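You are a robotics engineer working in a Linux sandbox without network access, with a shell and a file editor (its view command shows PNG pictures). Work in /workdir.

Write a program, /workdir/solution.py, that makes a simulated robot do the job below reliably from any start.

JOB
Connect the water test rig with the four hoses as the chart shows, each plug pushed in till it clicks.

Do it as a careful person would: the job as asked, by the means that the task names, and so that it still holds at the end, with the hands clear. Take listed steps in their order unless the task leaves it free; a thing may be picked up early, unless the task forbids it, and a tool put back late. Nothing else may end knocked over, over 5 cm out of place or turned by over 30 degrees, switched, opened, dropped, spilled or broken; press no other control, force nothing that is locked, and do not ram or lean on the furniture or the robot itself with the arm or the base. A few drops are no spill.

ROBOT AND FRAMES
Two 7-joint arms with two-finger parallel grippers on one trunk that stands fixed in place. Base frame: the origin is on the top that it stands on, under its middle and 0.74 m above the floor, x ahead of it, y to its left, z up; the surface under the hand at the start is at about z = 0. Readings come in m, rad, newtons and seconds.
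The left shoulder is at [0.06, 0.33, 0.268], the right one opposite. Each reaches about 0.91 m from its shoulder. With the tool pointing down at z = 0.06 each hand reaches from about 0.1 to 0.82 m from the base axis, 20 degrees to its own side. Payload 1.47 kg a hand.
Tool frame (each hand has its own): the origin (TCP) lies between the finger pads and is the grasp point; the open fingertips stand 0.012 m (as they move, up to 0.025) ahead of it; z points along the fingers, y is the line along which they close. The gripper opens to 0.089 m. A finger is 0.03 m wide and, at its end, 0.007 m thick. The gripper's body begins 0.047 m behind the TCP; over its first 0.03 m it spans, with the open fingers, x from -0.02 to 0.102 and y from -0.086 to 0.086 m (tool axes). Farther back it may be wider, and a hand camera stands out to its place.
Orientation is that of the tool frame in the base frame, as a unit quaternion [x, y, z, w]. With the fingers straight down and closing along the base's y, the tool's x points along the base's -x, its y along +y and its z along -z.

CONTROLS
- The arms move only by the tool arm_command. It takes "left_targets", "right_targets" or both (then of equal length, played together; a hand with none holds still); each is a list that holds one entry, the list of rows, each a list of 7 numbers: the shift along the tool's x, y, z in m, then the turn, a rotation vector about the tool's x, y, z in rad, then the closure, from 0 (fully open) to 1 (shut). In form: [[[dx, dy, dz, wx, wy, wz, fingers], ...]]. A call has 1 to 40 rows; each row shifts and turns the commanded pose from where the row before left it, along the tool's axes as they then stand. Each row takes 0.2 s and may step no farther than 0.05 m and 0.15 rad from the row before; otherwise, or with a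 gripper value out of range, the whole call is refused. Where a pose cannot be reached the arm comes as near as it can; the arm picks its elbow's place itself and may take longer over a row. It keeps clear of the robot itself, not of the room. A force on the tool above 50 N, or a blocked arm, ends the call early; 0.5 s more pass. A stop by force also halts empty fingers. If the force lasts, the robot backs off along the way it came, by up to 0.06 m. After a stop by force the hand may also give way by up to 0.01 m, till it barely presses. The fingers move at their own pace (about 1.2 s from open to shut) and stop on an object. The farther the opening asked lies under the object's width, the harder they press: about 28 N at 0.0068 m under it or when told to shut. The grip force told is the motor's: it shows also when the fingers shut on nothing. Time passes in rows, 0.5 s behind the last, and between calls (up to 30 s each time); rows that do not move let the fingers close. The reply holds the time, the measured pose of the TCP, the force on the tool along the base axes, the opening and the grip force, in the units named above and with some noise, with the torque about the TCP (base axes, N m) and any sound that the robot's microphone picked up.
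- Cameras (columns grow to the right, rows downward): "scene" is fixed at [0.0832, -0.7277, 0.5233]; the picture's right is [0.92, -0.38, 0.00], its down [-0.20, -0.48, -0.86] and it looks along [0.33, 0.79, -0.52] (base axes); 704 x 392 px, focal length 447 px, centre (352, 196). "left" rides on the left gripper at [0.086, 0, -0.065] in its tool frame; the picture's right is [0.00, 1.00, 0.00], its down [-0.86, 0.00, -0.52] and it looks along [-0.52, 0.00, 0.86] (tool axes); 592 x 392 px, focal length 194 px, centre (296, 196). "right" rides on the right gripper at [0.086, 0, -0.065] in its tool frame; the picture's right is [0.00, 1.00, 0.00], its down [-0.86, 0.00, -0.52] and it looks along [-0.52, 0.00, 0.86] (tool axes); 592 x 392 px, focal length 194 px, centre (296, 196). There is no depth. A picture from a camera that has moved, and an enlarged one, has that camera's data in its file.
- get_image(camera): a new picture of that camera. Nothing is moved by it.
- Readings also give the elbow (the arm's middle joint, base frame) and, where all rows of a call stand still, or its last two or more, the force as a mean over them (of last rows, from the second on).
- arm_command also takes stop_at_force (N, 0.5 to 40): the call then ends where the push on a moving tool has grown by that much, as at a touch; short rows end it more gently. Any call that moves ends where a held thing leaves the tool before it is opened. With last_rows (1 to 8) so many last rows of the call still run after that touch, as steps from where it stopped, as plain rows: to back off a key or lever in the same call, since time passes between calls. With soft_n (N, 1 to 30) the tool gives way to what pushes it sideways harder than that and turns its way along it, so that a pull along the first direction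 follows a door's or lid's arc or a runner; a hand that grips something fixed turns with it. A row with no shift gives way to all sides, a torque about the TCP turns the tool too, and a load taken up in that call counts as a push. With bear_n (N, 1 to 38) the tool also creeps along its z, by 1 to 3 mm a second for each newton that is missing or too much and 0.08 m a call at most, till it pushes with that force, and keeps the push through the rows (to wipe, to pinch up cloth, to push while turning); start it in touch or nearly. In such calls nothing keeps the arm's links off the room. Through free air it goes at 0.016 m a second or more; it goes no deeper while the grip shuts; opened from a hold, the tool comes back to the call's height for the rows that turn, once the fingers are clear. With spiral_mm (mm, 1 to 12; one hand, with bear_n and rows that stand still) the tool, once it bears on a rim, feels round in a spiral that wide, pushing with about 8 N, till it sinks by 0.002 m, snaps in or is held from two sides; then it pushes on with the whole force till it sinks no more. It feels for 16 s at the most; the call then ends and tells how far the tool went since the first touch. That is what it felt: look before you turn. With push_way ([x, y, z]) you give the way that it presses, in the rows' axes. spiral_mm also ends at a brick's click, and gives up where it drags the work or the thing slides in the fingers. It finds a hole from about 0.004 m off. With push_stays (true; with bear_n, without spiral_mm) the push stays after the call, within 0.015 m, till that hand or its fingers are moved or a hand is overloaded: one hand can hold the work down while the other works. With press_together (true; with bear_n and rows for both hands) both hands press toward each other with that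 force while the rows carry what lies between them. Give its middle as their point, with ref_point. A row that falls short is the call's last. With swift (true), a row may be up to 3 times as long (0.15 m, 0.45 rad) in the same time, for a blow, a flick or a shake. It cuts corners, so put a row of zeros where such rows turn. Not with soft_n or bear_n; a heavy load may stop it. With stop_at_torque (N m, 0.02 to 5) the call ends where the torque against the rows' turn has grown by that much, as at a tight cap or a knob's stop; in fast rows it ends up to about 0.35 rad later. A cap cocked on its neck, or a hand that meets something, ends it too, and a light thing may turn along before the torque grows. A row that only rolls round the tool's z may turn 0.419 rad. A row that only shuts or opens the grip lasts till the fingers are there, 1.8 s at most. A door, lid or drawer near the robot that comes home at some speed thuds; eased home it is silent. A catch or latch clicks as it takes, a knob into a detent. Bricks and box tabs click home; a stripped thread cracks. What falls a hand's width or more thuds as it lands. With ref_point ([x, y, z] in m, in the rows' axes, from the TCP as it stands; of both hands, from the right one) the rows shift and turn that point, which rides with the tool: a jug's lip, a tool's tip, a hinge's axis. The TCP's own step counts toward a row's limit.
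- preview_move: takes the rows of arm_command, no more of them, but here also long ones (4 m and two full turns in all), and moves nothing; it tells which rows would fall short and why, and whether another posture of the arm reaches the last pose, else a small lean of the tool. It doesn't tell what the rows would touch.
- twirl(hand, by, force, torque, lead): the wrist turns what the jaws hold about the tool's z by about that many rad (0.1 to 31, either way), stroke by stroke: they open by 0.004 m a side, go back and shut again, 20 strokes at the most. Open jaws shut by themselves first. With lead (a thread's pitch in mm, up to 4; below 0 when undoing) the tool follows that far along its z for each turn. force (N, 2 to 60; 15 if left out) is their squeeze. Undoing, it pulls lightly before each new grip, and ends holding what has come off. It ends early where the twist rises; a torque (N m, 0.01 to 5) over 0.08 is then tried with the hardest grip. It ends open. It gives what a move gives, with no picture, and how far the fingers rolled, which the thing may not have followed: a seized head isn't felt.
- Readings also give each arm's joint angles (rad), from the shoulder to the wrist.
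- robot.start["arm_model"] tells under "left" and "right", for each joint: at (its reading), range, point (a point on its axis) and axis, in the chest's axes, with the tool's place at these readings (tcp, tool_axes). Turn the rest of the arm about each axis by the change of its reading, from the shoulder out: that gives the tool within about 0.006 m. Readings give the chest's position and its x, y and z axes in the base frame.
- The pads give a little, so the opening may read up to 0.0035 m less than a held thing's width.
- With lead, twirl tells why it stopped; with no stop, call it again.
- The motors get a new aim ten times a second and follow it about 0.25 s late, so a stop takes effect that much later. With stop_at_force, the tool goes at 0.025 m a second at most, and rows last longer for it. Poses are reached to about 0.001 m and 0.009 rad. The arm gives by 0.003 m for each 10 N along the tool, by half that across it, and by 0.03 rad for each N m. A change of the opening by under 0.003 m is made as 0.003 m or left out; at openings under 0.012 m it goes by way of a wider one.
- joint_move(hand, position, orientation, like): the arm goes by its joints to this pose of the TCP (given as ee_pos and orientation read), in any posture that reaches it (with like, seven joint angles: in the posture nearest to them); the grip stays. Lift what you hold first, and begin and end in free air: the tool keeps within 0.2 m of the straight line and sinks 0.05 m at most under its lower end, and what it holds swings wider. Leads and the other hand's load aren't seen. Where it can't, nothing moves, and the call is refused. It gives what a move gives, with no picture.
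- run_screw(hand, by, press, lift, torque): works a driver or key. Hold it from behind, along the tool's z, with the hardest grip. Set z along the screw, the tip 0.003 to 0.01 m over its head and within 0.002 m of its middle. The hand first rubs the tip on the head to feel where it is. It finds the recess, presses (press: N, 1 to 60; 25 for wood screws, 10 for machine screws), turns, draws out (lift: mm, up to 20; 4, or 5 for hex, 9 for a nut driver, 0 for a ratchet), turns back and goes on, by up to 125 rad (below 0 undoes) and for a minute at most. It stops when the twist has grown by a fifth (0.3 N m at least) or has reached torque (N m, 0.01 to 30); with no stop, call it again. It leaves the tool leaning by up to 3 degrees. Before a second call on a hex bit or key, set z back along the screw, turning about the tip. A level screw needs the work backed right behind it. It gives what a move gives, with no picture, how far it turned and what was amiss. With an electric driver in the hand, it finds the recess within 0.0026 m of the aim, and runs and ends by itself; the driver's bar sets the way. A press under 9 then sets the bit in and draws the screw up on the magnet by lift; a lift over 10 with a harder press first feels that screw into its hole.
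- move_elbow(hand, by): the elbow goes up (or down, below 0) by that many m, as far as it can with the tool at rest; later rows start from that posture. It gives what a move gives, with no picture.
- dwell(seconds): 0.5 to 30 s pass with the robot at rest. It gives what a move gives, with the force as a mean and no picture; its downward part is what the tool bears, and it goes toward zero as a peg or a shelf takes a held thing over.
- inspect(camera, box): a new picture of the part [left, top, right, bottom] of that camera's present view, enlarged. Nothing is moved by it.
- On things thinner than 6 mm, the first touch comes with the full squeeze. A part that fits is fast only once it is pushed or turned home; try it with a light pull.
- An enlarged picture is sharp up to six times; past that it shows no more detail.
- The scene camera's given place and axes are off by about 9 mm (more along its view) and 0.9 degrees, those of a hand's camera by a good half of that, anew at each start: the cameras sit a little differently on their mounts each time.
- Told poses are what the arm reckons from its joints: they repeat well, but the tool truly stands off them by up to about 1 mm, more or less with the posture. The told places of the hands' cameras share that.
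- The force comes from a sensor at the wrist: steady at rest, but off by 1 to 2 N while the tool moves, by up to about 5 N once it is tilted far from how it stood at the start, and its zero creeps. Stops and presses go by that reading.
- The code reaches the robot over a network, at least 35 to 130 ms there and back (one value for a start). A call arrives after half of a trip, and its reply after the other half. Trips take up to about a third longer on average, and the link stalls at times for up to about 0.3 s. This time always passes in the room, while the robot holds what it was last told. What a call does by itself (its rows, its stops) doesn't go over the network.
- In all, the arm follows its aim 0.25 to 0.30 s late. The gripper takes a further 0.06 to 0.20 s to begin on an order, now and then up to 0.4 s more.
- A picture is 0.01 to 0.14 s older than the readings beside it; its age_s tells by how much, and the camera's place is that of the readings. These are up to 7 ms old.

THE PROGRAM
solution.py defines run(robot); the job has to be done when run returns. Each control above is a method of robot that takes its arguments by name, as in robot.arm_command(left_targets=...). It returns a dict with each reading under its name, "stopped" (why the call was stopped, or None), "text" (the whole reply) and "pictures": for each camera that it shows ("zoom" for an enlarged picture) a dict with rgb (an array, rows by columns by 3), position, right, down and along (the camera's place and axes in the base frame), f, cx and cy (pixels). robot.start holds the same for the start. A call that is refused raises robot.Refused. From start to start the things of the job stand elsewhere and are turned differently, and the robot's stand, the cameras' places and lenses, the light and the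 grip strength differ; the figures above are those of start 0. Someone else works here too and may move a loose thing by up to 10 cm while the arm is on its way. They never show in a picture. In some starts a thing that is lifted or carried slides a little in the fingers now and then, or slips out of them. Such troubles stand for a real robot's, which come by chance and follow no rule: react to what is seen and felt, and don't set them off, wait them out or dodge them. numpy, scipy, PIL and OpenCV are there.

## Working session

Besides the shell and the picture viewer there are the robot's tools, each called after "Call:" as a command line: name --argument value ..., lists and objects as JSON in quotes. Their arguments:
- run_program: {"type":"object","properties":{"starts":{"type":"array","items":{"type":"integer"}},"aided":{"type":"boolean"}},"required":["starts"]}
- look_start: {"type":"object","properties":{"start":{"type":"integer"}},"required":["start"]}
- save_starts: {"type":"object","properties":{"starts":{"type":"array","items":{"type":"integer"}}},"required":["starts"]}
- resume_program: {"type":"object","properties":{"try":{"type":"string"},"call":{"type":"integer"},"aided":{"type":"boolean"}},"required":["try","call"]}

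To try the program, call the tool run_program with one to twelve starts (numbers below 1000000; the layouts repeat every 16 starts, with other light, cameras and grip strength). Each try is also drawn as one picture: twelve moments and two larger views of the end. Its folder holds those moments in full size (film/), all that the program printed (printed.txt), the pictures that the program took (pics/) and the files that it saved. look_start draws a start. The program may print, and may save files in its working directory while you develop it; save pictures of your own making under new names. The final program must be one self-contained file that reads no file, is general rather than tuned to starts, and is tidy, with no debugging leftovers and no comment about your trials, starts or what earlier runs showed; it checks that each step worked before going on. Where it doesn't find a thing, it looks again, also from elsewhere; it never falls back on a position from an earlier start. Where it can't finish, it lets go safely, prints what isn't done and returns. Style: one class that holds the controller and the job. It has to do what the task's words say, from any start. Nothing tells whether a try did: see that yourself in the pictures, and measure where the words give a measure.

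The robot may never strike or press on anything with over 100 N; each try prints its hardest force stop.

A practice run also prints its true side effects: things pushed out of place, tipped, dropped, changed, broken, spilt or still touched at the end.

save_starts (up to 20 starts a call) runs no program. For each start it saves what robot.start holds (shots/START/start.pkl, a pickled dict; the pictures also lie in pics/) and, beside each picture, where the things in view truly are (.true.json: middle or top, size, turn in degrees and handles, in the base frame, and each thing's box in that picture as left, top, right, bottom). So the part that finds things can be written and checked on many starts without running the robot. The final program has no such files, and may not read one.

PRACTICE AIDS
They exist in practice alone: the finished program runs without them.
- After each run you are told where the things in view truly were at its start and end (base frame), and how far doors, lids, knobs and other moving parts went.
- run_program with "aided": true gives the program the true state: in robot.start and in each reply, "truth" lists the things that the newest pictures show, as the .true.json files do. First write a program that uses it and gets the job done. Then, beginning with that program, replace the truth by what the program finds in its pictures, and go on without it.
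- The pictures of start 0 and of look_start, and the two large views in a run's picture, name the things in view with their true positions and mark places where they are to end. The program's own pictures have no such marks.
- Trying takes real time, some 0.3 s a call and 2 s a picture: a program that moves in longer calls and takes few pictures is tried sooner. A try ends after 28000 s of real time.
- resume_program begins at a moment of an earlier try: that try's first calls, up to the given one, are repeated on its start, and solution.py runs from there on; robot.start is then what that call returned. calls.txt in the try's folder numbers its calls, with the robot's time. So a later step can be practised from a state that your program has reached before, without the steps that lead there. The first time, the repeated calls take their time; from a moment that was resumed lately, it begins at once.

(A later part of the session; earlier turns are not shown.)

Call:
run_program --starts '[96,97,98,99,100,101,102,103,104,105,106,107]'

```text
start 96: the program ran to its end; ended at 1053 s after 718 calls; force stops 0; side effects: none; picture: runs/038_start96/film.png
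truly, at the start (base frame, m): blue hose middle [0.28, 0.11, 0.004]; blue hose plug middle [0.279, 0.334, 0.008], turned -175.0 degrees; blue hose plug middle [0.255, -0.113, 0.008], turned -9.0 degrees; green hose middle [0.174, -0.066, 0.004]; green hose plug middle [0.174, 0.158, 0.008], turned -179.0 degrees; green hose plug middle [0.173, -0.291, 0.008], turned 179.0 degrees; yellow hose middle [0.31, -0.027, 0.004]; yellow hose plug middle [0.323, 0.197, 0.008], turned 180.0 degrees; yellow hose plug middle [0.295, -0.251, 0.008], turned 10.0 degrees; red hose middle [0.239, -0.05, 0.004]; red hose plug middle [0.241, 0.175, 0.008], turned -8.0 degrees; red hose plug middle [0.238, -0.275, 0.008], turned 13.0 degrees; hose chart middle [0.6, -0.044, 0.133], turned -85.0 degrees
truly, at the end (base frame, m): blue hose middle [0.263, 0.149, 0.018]; blue hose plug middle [0.365, 0.272, 0.038], turned 153.0 degrees; blue hose plug middle [0.365, 0.028, 0.037], turned -100.0 degrees; green hose middle [0.258, 0.078, 0.021]; green hose plug middle [0.365, 0.188, 0.038], turned 95.0 degrees; green hose plug middle [0.365, -0.032, 0.038], turned -94.0 degrees; yellow hose middle [0.273, -0.042, 0.022]; yellow hose plug middle [0.365, 0.102, 0.038], turned 93.0 degrees; yellow hose plug middle [0.365, -0.188, 0.038], turned -120.0 degrees; red hose middle [0.252, -0.183, 0.02]; red hose plug middle [0.365, -0.108, 0.038], turned 92.0 degrees; red hose plug middle [0.365, -0.258, 0.038], turned -180.0 degrees; hose chart middle [0.6, -0.044, 0.133], turned -85.0 degrees; blue button middle [0.243, -0.37, 0.019], turned -90.0 degrees; display module middle [0.307, -0.397, 0.015], turned -90.0 degrees; red button middle [0.243, -0.415, 0.019], turned -90.0 degrees
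All eight plugs are in as the chart shows.

start 97: the program ran to its end; ended at 1045 s after 728 calls; force stops 0; side effects: none; picture: runs/038_start97/film.png
truly, at the start (base frame, m): blue hose middle [0.272, -0.067, 0.004]; blue hose plug middle [0.295, 0.157, 0.008], turned 177.0 degrees; blue hose plug middle [0.249, -0.29, 0.008], turned 10.0 degrees; green hose middle [0.162, -0.013, 0.004]; green hose plug middle [0.198, -0.235, 0.008], turned -172.0 degrees; yellow hose middle [0.342, -0.024, 0.004]; yellow hose plug middle [0.35, 0.2, 0.008], turned 180.0 degrees; yellow hose plug middle [0.333, -0.249, 0.008], turned 2.0 degrees; red hose middle [0.242, 0.012, 0.004]; red hose plug middle [0.239, 0.236, 0.008], turned -22.0 degrees; red hose plug middle [0.243, -0.213, 0.008], turned 86.0 degrees; hose chart middle [0.62, 0.036, 0.133], turned -91.0 degrees; display module middle [0.307, -0.397, 0.015], turned -90.0 degrees; blue button middle [0.243, -0.37, 0.019], turned -90.0 degrees; panel key rack middle [0.271, -0.415, 0.004], turned -90.0 degrees; buzzer middle [0.307, -0.46, 0.014], turned -90.0 degrees
truly, at the end (base frame, m): blue hose middle [0.263, 0.15, 0.019]; blue hose plug middle [0.365, 0.272, 0.038], turned 178.0 degrees; blue hose plug middle [0.365, 0.028, 0.038], turned -98.0 degrees; green hose middle [0.258, 0.078, 0.021]; green hose plug middle [0.365, 0.188, 0.038], turned 121.0 degrees; green hose plug middle [0.365, -0.032, 0.038], turned -93.0 degrees; yellow hose middle [0.274, -0.044, 0.02]; yellow hose plug middle [0.365, 0.102, 0.038], turned -93.0 degrees; yellow hose plug middle [0.365, -0.188, 0.038], turned 92.0 degrees; red hose middle [0.252, -0.182, 0.019]; red hose plug middle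 [0.365, -0.108, 0.038], turned 97.0 degrees; red hose plug middle [0.365, -0.258, 0.038], turned 150.0 degrees; blue button middle [0.243, -0.37, 0.019], turned -90.0 degrees; display module middle [0.307, -0.397, 0.015], turned -90.0 degrees; hose chart middle [0.62, 0.036, 0.133], turned -91.0 degrees; red button middle [0.243, -0.415, 0.019], turned -90.0 degrees
All eight plugs are in as the chart shows.

start 98: the program ran to its end; ended at 1082 s after 728 calls; force stops 0; side effects: none; picture: runs/038_start98/film.png
truly, at the start (base frame, m): blue hose middle [0.295, -0.076, 0.004]; blue hose plug middle [0.264, 0.146, 0.008], turned -168.0 degrees; blue hose plug middle [0.326, -0.299, 0.008], turned 16.0 degrees; green hose middle [0.193, -0.054, 0.006]; green hose plug middle [0.133, 0.162, 0.007], turned -165.0 degrees; green hose plug middle [0.252, -0.271, 0.007], turned -165.0 degrees; yellow hose middle [0.341, 0.08, 0.004]; yellow hose plug middle [0.343, 0.304, 0.008], turned 177.0 degrees; yellow hose plug middle [0.352, -0.145, 0.008], turned 18.0 degrees; red hose middle [0.202, 0.001, 0.004]; red hose plug middle [0.217, 0.224, 0.008], turned 2.0 degrees; red hose plug middle [0.162, -0.219, 0.008], turned 1.0 degrees; hose chart middle [0.61, 0.01, 0.133], turned -86.0 degrees; blue button middle [0.243, -0.37, 0.019], turned -90.0 degrees
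truly, at the end (base frame, m): blue hose middle [0.262, 0.15, 0.022]; blue hose plug middle [0.365, 0.272, 0.038], turned 111.0 degrees; blue hose plug middle [0.365, 0.028, 0.038], turned -91.0 degrees; green hose middle [0.26, 0.071, 0.024]; green hose plug middle [0.365, 0.188, 0.038], turned -90.0 degrees; green hose plug middle [0.365, -0.032, 0.038], turned 91.0 degrees; yellow hose middle [0.274, -0.045, 0.02]; yellow hose plug middle [0.365, 0.102, 0.038], turned 93.0 degrees; yellow hose plug middle [0.365, -0.188, 0.038], turned 94.0 degrees; red hose middle [0.289, -0.127, 0.045]; red hose plug middle [0.365, -0.108, 0.038], turned 93.0 degrees; red hose plug middle [0.365, -0.258, 0.038], turned -92.0 degrees; blue button middle [0.243, -0.37, 0.019], turned -90.0 degrees; hose chart middle [0.61, 0.01, 0.133], turned -86.0 degrees; display module middle [0.307, -0.397, 0.015], turned -90.0 degrees; red button middle [0.243, -0.415, 0.019], turned -90.0 degrees
All eight plugs are in as the chart shows.

start 99: the program ran to its end; ended at 1078 s after 740 calls; force stops 0; side effects: none; picture: runs/038_start99/film.png
truly, at the start (base frame, m): blue hose middle [0.255, -0.098, 0.004]; blue hose plug middle [0.268, 0.126, 0.008], turned -180.0 degrees; blue hose plug middle [0.242, -0.322, 0.008], turned 2.0 degrees; green hose middle [0.263, 0.065, 0.006]; green hose plug middle [0.286, 0.287, 0.007], turned 171.0 degrees; green hose plug middle [0.278, -0.158, 0.008], turned -149.0 degrees; yellow hose middle [0.336, -0.025, 0.004]; yellow hose plug middle [0.348, 0.199, 0.008], turned 179.0 degrees; yellow hose plug middle [0.323, -0.249, 0.008], turned 1.0 degrees; red hose middle [0.194, -0.009, 0.004]; red hose plug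 middle [0.214, -0.232, 0.008], turned 7.0 degrees; display module middle [0.307, -0.447, 0.015], turned -90.0 degrees; blue button middle [0.243, -0.42, 0.019], turned -90.0 degrees; hose chart middle [0.603, -0.075, 0.133], turned -94.0 degrees; red button middle [0.243, -0.465, 0.019], turned -90.0 degrees; panel key rack middle [0.271, -0.465, 0.004], turned -90.0 degrees
truly, at the end (base frame, m): blue hose middle [0.262, 0.101, 0.026]; blue hose plug middle [0.365, 0.222, 0.038], turned 126.0 degrees; blue hose plug middle [0.365, -0.022, 0.038], turned -93.0 degrees; green hose middle [0.261, 0.037, 0.019]; green hose plug middle [0.365, 0.138, 0.038], turned 94.0 degrees; green hose plug middle [0.365, -0.082, 0.038], turned -95.0 degrees; yellow hose middle [0.273, -0.094, 0.023]; yellow hose plug middle [0.365, 0.052, 0.038], turned 92.0 degrees; yellow hose plug middle [0.365, -0.238, 0.038], turned 103.0 degrees; red hose middle [0.252, -0.232, 0.02]; red hose plug middle [0.365, -0.158, 0.038], turned 95.0 degrees; red hose plug middle [0.365, -0.308, 0.038], turned 142.0 degrees; hose chart middle [0.603, -0.075, 0.133], turned -94.0 degrees; blue button middle [0.243, -0.42, 0.019], turned -90.0 degrees
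blue hose: the fingers do not hold what they should; looking again
All eight plugs are in as the chart shows.

start 100: the program ran to its end; ended at 1239 s after 807 calls; force stops 0; side effects: none; picture: runs/038_start100/film.png
truly, at the start (base frame, m): blue hose middle [0.294, -0.054, 0.005]; blue hose plug middle [0.295, 0.169, 0.008], turned 10.0 degrees; blue hose plug middle [0.323, -0.276, 0.008], turned 5.0 degrees; green hose middle [0.209, -0.037, 0.004]; green hose plug middle [0.212, 0.187, 0.008], turned -178.0 degrees; green hose plug middle [0.189, -0.261, 0.008], turned 158.0 degrees; yellow hose middle [0.322, -0.087, 0.004]; yellow hose plug middle [0.356, 0.135, 0.008], turned 178.0 degrees; yellow hose plug middle [0.277, -0.307, 0.008], turned 79.0 degrees; red hose middle [0.24, -0.016, 0.006]; red hose plug middle [0.27, 0.206, 0.007], turned -2.0 degrees; red hose plug middle [0.18, -0.232, 0.008], turned -36.0 degrees; hose chart middle [0.599, 0.098, 0.133], turned -87.0 degrees; display module middle [0.307, -0.397, 0.015], turned -90.0 degrees; blue button middle [0.243, -0.37, 0.019], turned -90.0 degrees; panel key rack middle [0.271, -0.415, 0.004], turned -90.0 degrees
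truly, at the end (base frame, m): blue hose middle [0.264, 0.15, 0.021]; blue hose plug middle [0.365, 0.272, 0.038], turned -88.0 degrees; blue hose plug middle [0.365, 0.028, 0.038], turned 90.0 degrees; green hose middle [0.258, 0.078, 0.021]; green hose plug middle [0.365, 0.188, 0.038], turned 97.0 degrees; green hose plug middle [0.365, -0.032, 0.038], turned -94.0 degrees; yellow hose middle [0.273, -0.043, 0.021]; yellow hose plug middle [0.365, 0.102, 0.038], turned -96.0 degrees; yellow hose plug middle [0.365, -0.188, 0.038], turned -177.0 degrees; red hose middle [0.252, -0.182, 0.02]; red hose plug middle [0.365, -0.108, 0.038], turned -92.0 degrees; red hose plug middle [0.365, -0.258, 0.038], turned 91.0 degrees; hose chart middle [0.599, 0.098, 0.133], turned -87.0 degrees; blue button middle [0.243, -0.37, 0.019], turned -90.0 degrees; display module middle [0.307, -0.397, 0.015], turned -90.0 degrees; red button middle [0.243, -0.415, 0.019], turned -90.0 degrees
red hose: stopped in row 1 (left hand): the force on the tool changed by as much as was asked; the commanded pose now lies on the row's line, as far along as the tool got; looking again
All eight plugs are in as the chart shows.

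start 101: the program ran to its end; ended at 1104 s after 744 calls; force stops 0; side effects: none; picture: runs/038_start101/film.png
truly, at the start (base frame, m): blue hose middle [0.302, -0.079, 0.004]; blue hose plug middle [0.286, 0.145, 0.008], turned -172.0 degrees; blue hose plug middle [0.32, -0.303, 0.008], turned 12.0 degrees; green hose middle [0.157, -0.014, 0.004]; green hose plug middle [0.189, 0.208, 0.008], turned 173.0 degrees; green hose plug middle [0.123, -0.237, 0.008], turned 170.0 degrees; yellow hose middle [0.296, 0.009, 0.007]; yellow hose plug middle [0.33, 0.23, 0.007], turned -3.0 degrees; yellow hose plug middle [0.239, -0.208, 0.007], turned -18.0 degrees; red hose middle [0.211, -0.031, 0.004]; red hose plug middle [0.24, 0.191, 0.008], turned -13.0 degrees; red hose plug middle [0.18, -0.254, 0.008], turned -3.0 degrees; hose chart middle [0.607, -0.021, 0.133], turned -91.0 degrees; display module middle [0.307, -0.397, 0.015], turned -90.0 degrees; blue button middle [0.243, -0.37, 0.019], turned -90.0 degrees; panel key rack middle [0.271, -0.415, 0.004], turned -90.0 degrees
truly, at the end (base frame, m): blue hose middle [0.263, 0.149, 0.019]; blue hose plug middle [0.365, 0.272, 0.038], turned 114.0 degrees; blue hose plug middle [0.365, 0.028, 0.038], turned -95.0 degrees; green hose middle [0.258, 0.078, 0.02]; green hose plug middle [0.365, 0.188, 0.038], turned 92.0 degrees; green hose plug middle [0.365, -0.032, 0.037], turned -95.0 degrees; yellow hose middle [0.274, -0.045, 0.019]; yellow hose plug middle [0.365, 0.102, 0.038], turned 96.0 degrees; yellow hose plug middle [0.365, -0.188, 0.038], turned 96.0 degrees; red hose middle [0.252, -0.182, 0.019]; red hose plug middle [0.365, -0.108, 0.038], turned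 92.0 degrees; red hose plug middle [0.365, -0.258, 0.038], turned -96.0 degrees; hose chart middle [0.607, -0.021, 0.133], turned -91.0 degrees; blue button middle [0.243, -0.37, 0.019], turned -90.0 degrees; display module middle [0.307, -0.397, 0.015], turned -90.0 degrees; red button middle [0.243, -0.415, 0.019], turned -90.0 degrees
All eight plugs are in as the chart shows.

start 102: the program ran to its end; ended at 1040 s after 725 calls; force stops 0; side effects: none; picture: runs/038_start102/film.png
truly, at the start (base frame, m): blue hose middle [0.273, -0.079, 0.004]; blue hose plug middle [0.289, 0.145, 0.008], turned 178.0 degrees; blue hose plug middle [0.257, -0.303, 0.008], turned 1.0 degrees; green hose middle [0.176, 0.079, 0.004]; green hose plug middle [0.195, -0.145, 0.008], turned -176.0 degrees; yellow hose middle [0.315, 0.011, 0.004]; yellow hose plug middle [0.321, 0.235, 0.008], turned -180.0 degrees; yellow hose plug middle [0.309, -0.214, 0.008], turned 4.0 degrees; red hose middle [0.274, 0.16, 0.004]; red hose plug middle [0.317, 0.38, 0.008], turned -39.0 degrees; red hose plug middle [0.232, -0.061, 0.008], turned -6.0 degrees; hose chart middle [0.605, 0.051, 0.133], turned -84.0 degrees; display module middle [0.307, -0.397, 0.015], turned -90.0 degrees; blue button middle [0.243, -0.37, 0.019], turned -90.0 degrees; panel key rack middle [0.271, -0.415, 0.004], turned -90.0 degrees; red button middle [0.243, -0.415, 0.019], turned -90.0 degrees
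truly, at the end (base frame, m): blue hose middle [0.263, 0.15, 0.019]; blue hose plug middle [0.365, 0.272, 0.038], turned -150.0 degrees; blue hose plug middle [0.365, 0.028, 0.038], turned -98.0 degrees; green hose middle [0.258, 0.078, 0.02]; green hose plug middle [0.365, 0.188, 0.038], turned 130.0 degrees; green hose plug middle [0.365, -0.032, 0.038], turned -95.0 degrees; yellow hose middle [0.274, -0.044, 0.019]; yellow hose plug middle [0.365, 0.102, 0.038], turned 93.0 degrees; yellow hose plug middle [0.365, -0.188, 0.038], turned -179.0 degrees; red hose middle [0.252, -0.182, 0.019]; red hose plug middle [0.365, -0.108, 0.038], turned 96.0 degrees; red hose plug middle [0.365, -0.258, 0.038], turned 137.0 degrees; blue button middle [0.243, -0.37, 0.019], turned -90.0 degrees; display module middle [0.307, -0.397, 0.015], turned -90.0 degrees; hose chart middle [0.605, 0.051, 0.133], turned -84.0 degrees; red button middle [0.243, -0.415, 0.019], turned -90.0 degrees
All eight plugs are in as the chart shows.

start 103: the program ran to its end; ended at 1100 s after 733 calls; force stops 0; side effects: none; picture: runs/038_start103/film.png
truly, at the start (base frame, m): blue hose middle [0.282, 0.02, 0.004]; blue hose plug middle [0.277, 0.244, 0.008], turned -176.0 degrees; blue hose plug middle [0.288, -0.205, 0.008], turned 6.0 degrees; green hose middle [0.199, -0.037, 0.004]; green hose plug middle [0.176, 0.186, 0.008], turned -173.0 degrees; green hose plug middle [0.221, -0.261, 0.008], turned -176.0 degrees; yellow hose middle [0.324, 0.067, 0.006]; yellow hose plug middle [0.34, 0.29, 0.008], turned -5.0 degrees; yellow hose plug middle [0.302, -0.157, 0.008], turned -30.0 degrees; red hose middle [0.327, -0.037, 0.006]; red hose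 plug middle [0.358, 0.182, 0.008], turned 91.0 degrees; red hose plug middle [0.341, -0.259, 0.008], turned 170.0 degrees; hose chart middle [0.607, 0.087, 0.133], turned -97.0 degrees; display module middle [0.307, -0.397, 0.015], turned -90.0 degrees; blue button middle [0.243, -0.37, 0.019], turned -90.0 degrees; panel key rack middle [0.271, -0.415, 0.004], turned -90.0 degrees
truly, at the end (base frame, m): blue hose middle [0.263, 0.15, 0.019]; blue hose plug middle [0.365, 0.272, 0.038], turned 150.0 degrees; blue hose plug middle [0.365, 0.028, 0.038], turned -94.0 degrees; green hose middle [0.258, 0.079, 0.02]; green hose plug middle [0.365, 0.188, 0.038], turned 154.0 degrees; green hose plug middle [0.365, -0.032, 0.038], turned -96.0 degrees; yellow hose middle [0.274, -0.044, 0.02]; yellow hose plug middle [0.365, 0.102, 0.038], turned -94.0 degrees; yellow hose plug middle [0.365, -0.188, 0.038], turned -98.0 degrees; red hose middle [0.253, -0.177, 0.02]; red hose plug middle [0.365, -0.108, 0.038], turned -94.0 degrees; red hose plug middle [0.365, -0.258, 0.038], turned 94.0 degrees; hose chart middle [0.607, 0.087, 0.133], turned -97.0 degrees; blue button middle [0.243, -0.37, 0.019], turned -90.0 degrees; display module middle [0.307, -0.397, 0.015], turned -90.0 degrees; red button middle [0.243, -0.415, 0.019], turned -90.0 degrees
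red hose: the plug does not sit well in the fingers; looking again
All eight plugs are in as the chart shows.

start 104: the program ran to its end; ended at 1072 s after 736 calls; force stops 0; side effects: none; picture: runs/038_start104/film.png
truly, at the start (base frame, m): blue hose middle [0.215, 0.009, 0.004]; blue hose plug middle [0.221, 0.233, 0.008], turned -176.0 degrees; blue hose plug middle [0.21, -0.216, 0.008], turned 4.0 degrees; green hose middle [0.157, -0.012, 0.005]; green hose plug middle [0.266, 0.18, 0.013], turned 152.0 degrees; green hose plug middle [0.097, -0.226, 0.007], turned 172.0 degrees; yellow hose middle [0.273, 0.165, 0.004]; yellow hose plug middle [0.261, 0.389, 0.008], turned -175.0 degrees; yellow hose plug middle [0.285, -0.06, 0.008], turned 13.0 degrees; red hose middle [0.156, 0.171, 0.004]; red hose plug middle [0.208, 0.389, 0.008], turned -25.0 degrees; red hose plug middle [0.103, -0.047, 0.008], turned -9.0 degrees; hose chart middle [0.539, 0.081, 0.133], turned -90.0 degrees
truly, at the end (base frame, m): blue hose middle [0.213, 0.249, 0.019]; blue hose plug middle [0.315, 0.372, 0.038], turned 110.0 degrees; blue hose plug middle [0.315, 0.128, 0.038], turned -149.0 degrees; green hose middle [0.208, 0.178, 0.025]; green hose plug middle [0.315, 0.288, 0.038], turned 90.0 degrees; green hose plug middle [0.315, 0.068, 0.037], turned -83.0 degrees; yellow hose middle [0.224, 0.056, 0.019]; yellow hose plug middle [0.315, 0.202, 0.038], turned -125.0 degrees; yellow hose plug middle [0.315, -0.088, 0.038], turned 95.0 degrees; red hose middle [0.202, -0.082, 0.019]; red hose plug middle [0.315, -0.008, 0.037], turned 98.0 degrees; red hose plug middle [0.315, -0.158, 0.038], turned 113.0 degrees; display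 module middle [0.257, -0.297, 0.015], turned -90.0 degrees; blue button middle [0.193, -0.27, 0.019], turned -90.0 degrees; hose chart middle [0.539, 0.081, 0.133], turned -90.0 degrees; red button middle [0.193, -0.315, 0.019], turned -90.0 degrees
All eight plugs are in as the chart shows.

start 105: the program ran to its end; ended at 1066 s after 749 calls; force stops 0; side effects: none; picture: runs/038_start105/film.png
truly, at the start (base frame, m): blue hose middle [0.308, -0.046, 0.004]; blue hose plug middle [0.273, 0.176, 0.008], turned -169.0 degrees; blue hose plug middle [0.344, -0.268, 0.008], turned 14.0 degrees; green hose middle [0.19, 0.055, 0.006]; green hose plug middle [0.176, 0.277, 0.007], turned 178.0 degrees; green hose plug middle [0.253, -0.158, 0.007], turned -149.0 degrees; yellow hose middle [0.328, 0.072, 0.004]; yellow hose plug middle [0.308, 0.295, 0.008], turned -173.0 degrees; yellow hose plug middle [0.347, -0.152, 0.008], turned 10.0 degrees; red hose middle [0.216, 0.033, 0.004]; red hose plug middle [0.255, 0.253, 0.008], turned -4.0 degrees; red hose plug middle [0.159, -0.184, 0.008], turned -5.0 degrees; hose chart middle [0.603, -0.06, 0.133], turned -86.0 degrees; blue button middle [0.243, -0.37, 0.019], turned -90.0 degrees; display module middle [0.307, -0.397, 0.015], turned -90.0 degrees
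truly, at the end (base frame, m): blue hose middle [0.263, 0.15, 0.018]; blue hose plug middle [0.365, 0.272, 0.038], turned 150.0 degrees; blue hose plug middle [0.365, 0.028, 0.038], turned -97.0 degrees; green hose middle [0.259, 0.078, 0.024]; green hose plug middle [0.365, 0.188, 0.038], turned -89.0 degrees; green hose plug middle [0.365, -0.032, 0.037], turned 88.0 degrees; yellow hose middle [0.273, -0.043, 0.022]; yellow hose plug middle [0.365, 0.102, 0.038], turned 95.0 degrees; yellow hose plug middle [0.365, -0.188, 0.038], turned 102.0 degrees; red hose middle [0.252, -0.183, 0.019]; red hose plug middle [0.365, -0.108, 0.038], turned 95.0 degrees; red hose plug middle [0.365, -0.258, 0.038], turned -110.0 degrees; hose chart middle [0.603, -0.06, 0.133], turned -86.0 degrees; blue button middle [0.243, -0.37, 0.019], turned -90.0 degrees; display module middle [0.307, -0.397, 0.015], turned -90.0 degrees; red button middle [0.243, -0.415, 0.019], turned -90.0 degrees
blue hose: the fingers do not hold what they should; looking again
All eight plugs are in as the chart shows.

start 106: the program ran to its end; ended at 1130 s after 761 calls; force stops 0; side effects: none; picture: runs/038_start106/film.png
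truly, at the start (base frame, m): blue hose middle [0.239, 0.027, 0.004]; blue hose plug middle [0.24, 0.251, 0.008], turned -178.0 degrees; blue hose plug middle [0.237, -0.198, 0.008], turned 4.0 degrees; yellow hose middle [0.286, 0.004, 0.004]; yellow hose plug middle [0.283, 0.228, 0.008], turned -177.0 degrees; yellow hose plug middle [0.289, -0.221, 0.008], turned 5.0 degrees; red hose middle [0.205, 0.082, 0.004]; red hose plug middle [0.208, 0.306, 0.008], turned -30.0 degrees; red hose plug middle [0.203, -0.143, 0.008], turned 4.0 degrees; hose chart middle [0.547, 0.075, 0.133], turned -89.0 degrees; display module middle [0.257, -0.397, 0.015], turned -90.0 degrees; blue button middle [0.193, -0.37, 0.019], turned -90.0 degrees
truly, at the end (base frame, m): blue hose middle [0.213, 0.15, 0.018]; blue hose plug middle [0.315, 0.272, 0.038], turned -174.0 degrees; blue hose plug middle [0.315, 0.028, 0.038], turned -94.0 degrees; green hose middle [0.208, 0.079, 0.022]; green hose plug middle [0.315, 0.188, 0.038], turned 108.0 degrees; green hose plug middle [0.315, -0.032, 0.038], turned -92.0 degrees; yellow hose middle [0.223, -0.044, 0.023]; yellow hose plug middle [0.315, 0.102, 0.038], turned -92.0 degrees; yellow hose plug middle [0.315, -0.188, 0.038], turned 93.0 degrees; red hose middle [0.202, -0.182, 0.02]; red hose plug middle [0.315, -0.108, 0.038], turned 94.0 degrees; red hose plug middle [0.315, -0.258, 0.038], turned 121.0 degrees; hose chart middle [0.547, 0.075, 0.133], turned -89.0 degrees; blue button middle [0.193, -0.37, 0.019], turned -90.0 degrees; display module middle [0.257, -0.397, 0.015], turned -90.0 degrees; red button middle [0.193, -0.415, 0.019], turned -90.0 degrees
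All eight plugs are in as the chart shows.

start 107: the program ran to its end; ended at 1046 s after 742 calls; force stops 0; side effects: none; picture: runs/038_start107/film.png
truly, at the start (base frame, m): blue hose middle [0.301, -0.089, 0.004]; blue hose plug middle [0.278, 0.135, 0.008], turned -172.0 degrees; blue hose plug middle [0.325, -0.312, 0.008], turned 10.0 degrees; green hose middle [0.154, -0.048, 0.004]; green hose plug middle [0.176, 0.176, 0.008], turned 176.0 degrees; green hose plug middle [0.132, -0.271, 0.008], turned 173.0 degrees; yellow hose middle [0.333, -0.014, 0.004]; yellow hose plug middle [0.328, 0.21, 0.008], turned -177.0 degrees; yellow hose plug middle [0.337, -0.239, 0.008], turned 6.0 degrees; red hose middle [0.207, -0.096, 0.004]; red hose plug middle [0.217, 0.128, 0.008], turned -21.0 degrees; red hose plug middle [0.196, -0.32, 0.008], turned 1.0 degrees; hose chart middle [0.592, -0.013, 0.133], turned -89.0 degrees; blue button middle [0.243, -0.42, 0.019], turned -90.0 degrees; display module middle [0.307, -0.447, 0.015], turned -90.0 degrees
truly, at the end (base frame, m): blue hose middle [0.263, 0.102, 0.019]; blue hose plug middle [0.365, 0.222, 0.038], turned 106.0 degrees; blue hose plug middle [0.365, -0.022, 0.038], turned -94.0 degrees; green hose middle [0.258, 0.029, 0.019]; green hose plug middle [0.365, 0.138, 0.038], turned 143.0 degrees; green hose plug middle [0.365, -0.082, 0.037], turned -95.0 degrees; yellow hose middle [0.274, -0.094, 0.02]; yellow hose plug middle [0.365, 0.052, 0.038], turned -91.0 degrees; yellow hose plug middle [0.365, -0.238, 0.038], turned 95.0 degrees; red hose middle [0.252, -0.233, 0.02]; red hose plug middle [0.365, -0.158, 0.038], turned 92.0 degrees; red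 hose plug middle [0.365, -0.308, 0.038], turned -92.0 degrees; hose chart middle [0.592, -0.013, 0.133], turned -89.0 degrees; blue button middle [0.243, -0.42, 0.019], turned -90.0 degrees
All eight plugs are in as the chart shows.
```

View /workdir/runs/038_start98/film.png

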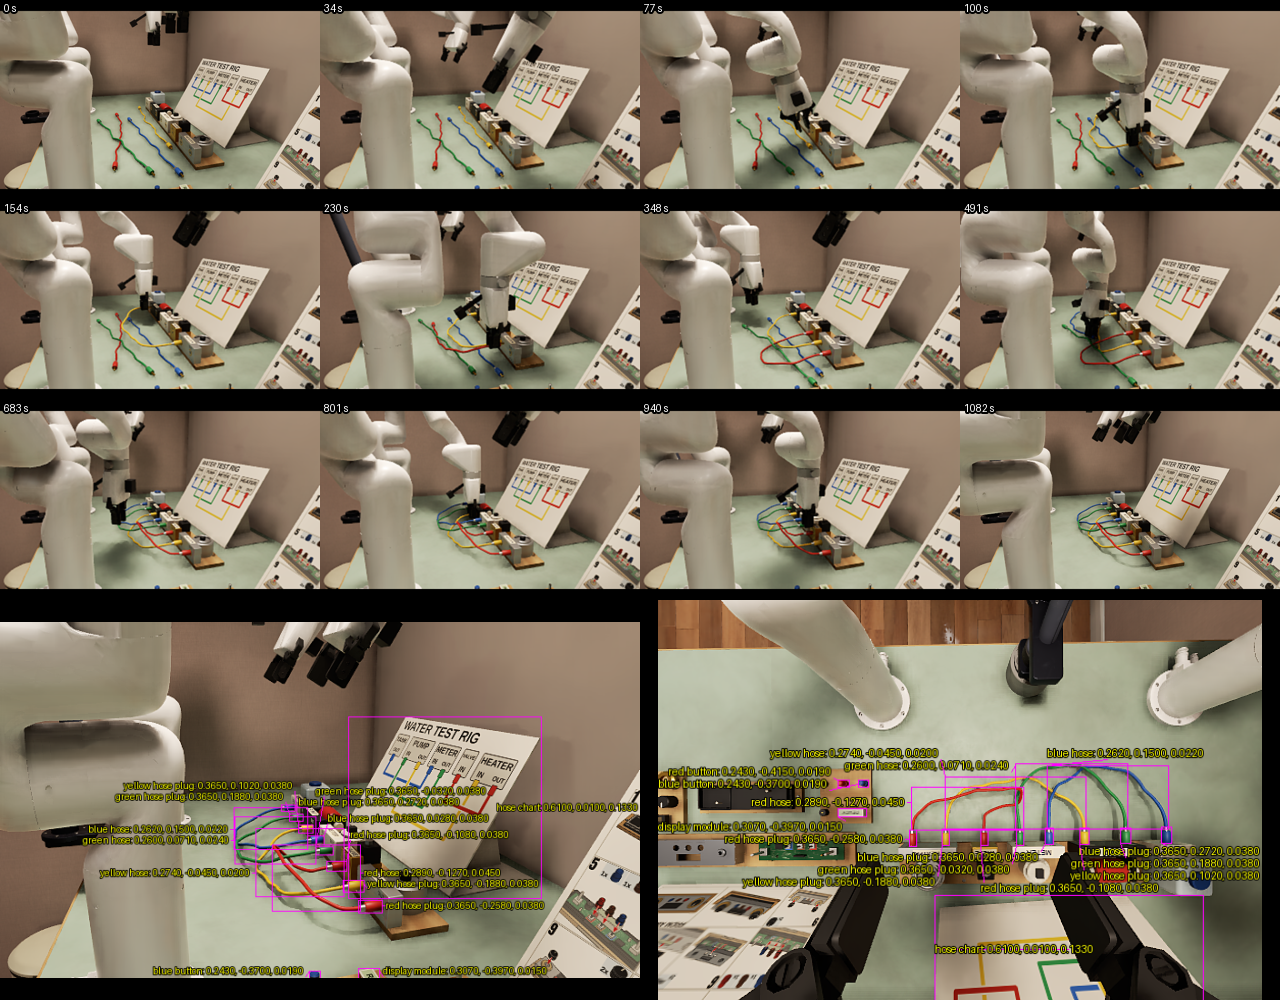

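```bash
cd /workdir; ls runs/038_start98 runs/038_start98/film; ls runs/038_start98/pics | tail -8; head -5 runs/038_start98/calls.txt; for s in $(seq 96 107); do echo $s $(grep -c -i "thud" runs/038_start$s/calls.txt) $(wc -l < runs/038_start$s/printed.txt); done
```

```text
runs/038_start98:
calls.txt
film
film.png
pics
printed.txt
solution.py

runs/038_start98/film:
00_0s.png
01_34s.png
02_77s.png
03_100s.png
04_154s.png
05_230s.png
06_348s.png
07_491s.png
08_683s.png
09_801s.png
10_940s.png
11_1082s.png
777_zoom.json
777_zoom.png
780_zoom.json
780_zoom.png
781_zoom.json
781_zoom.png
782_zoom.json
782_zoom.png
1 1.3 s joint_move
2 2.7 s joint_move
3 5.4 s arm_command
4 5.5 s inspect
5 7.5 s arm_command
96 0 1
97 0 1
98 0 1
99 0 2
100 0 2
101 0 1
102 0 1
103 0 2
104 0 1
105 0 2
106 0 1
107 0 1
```

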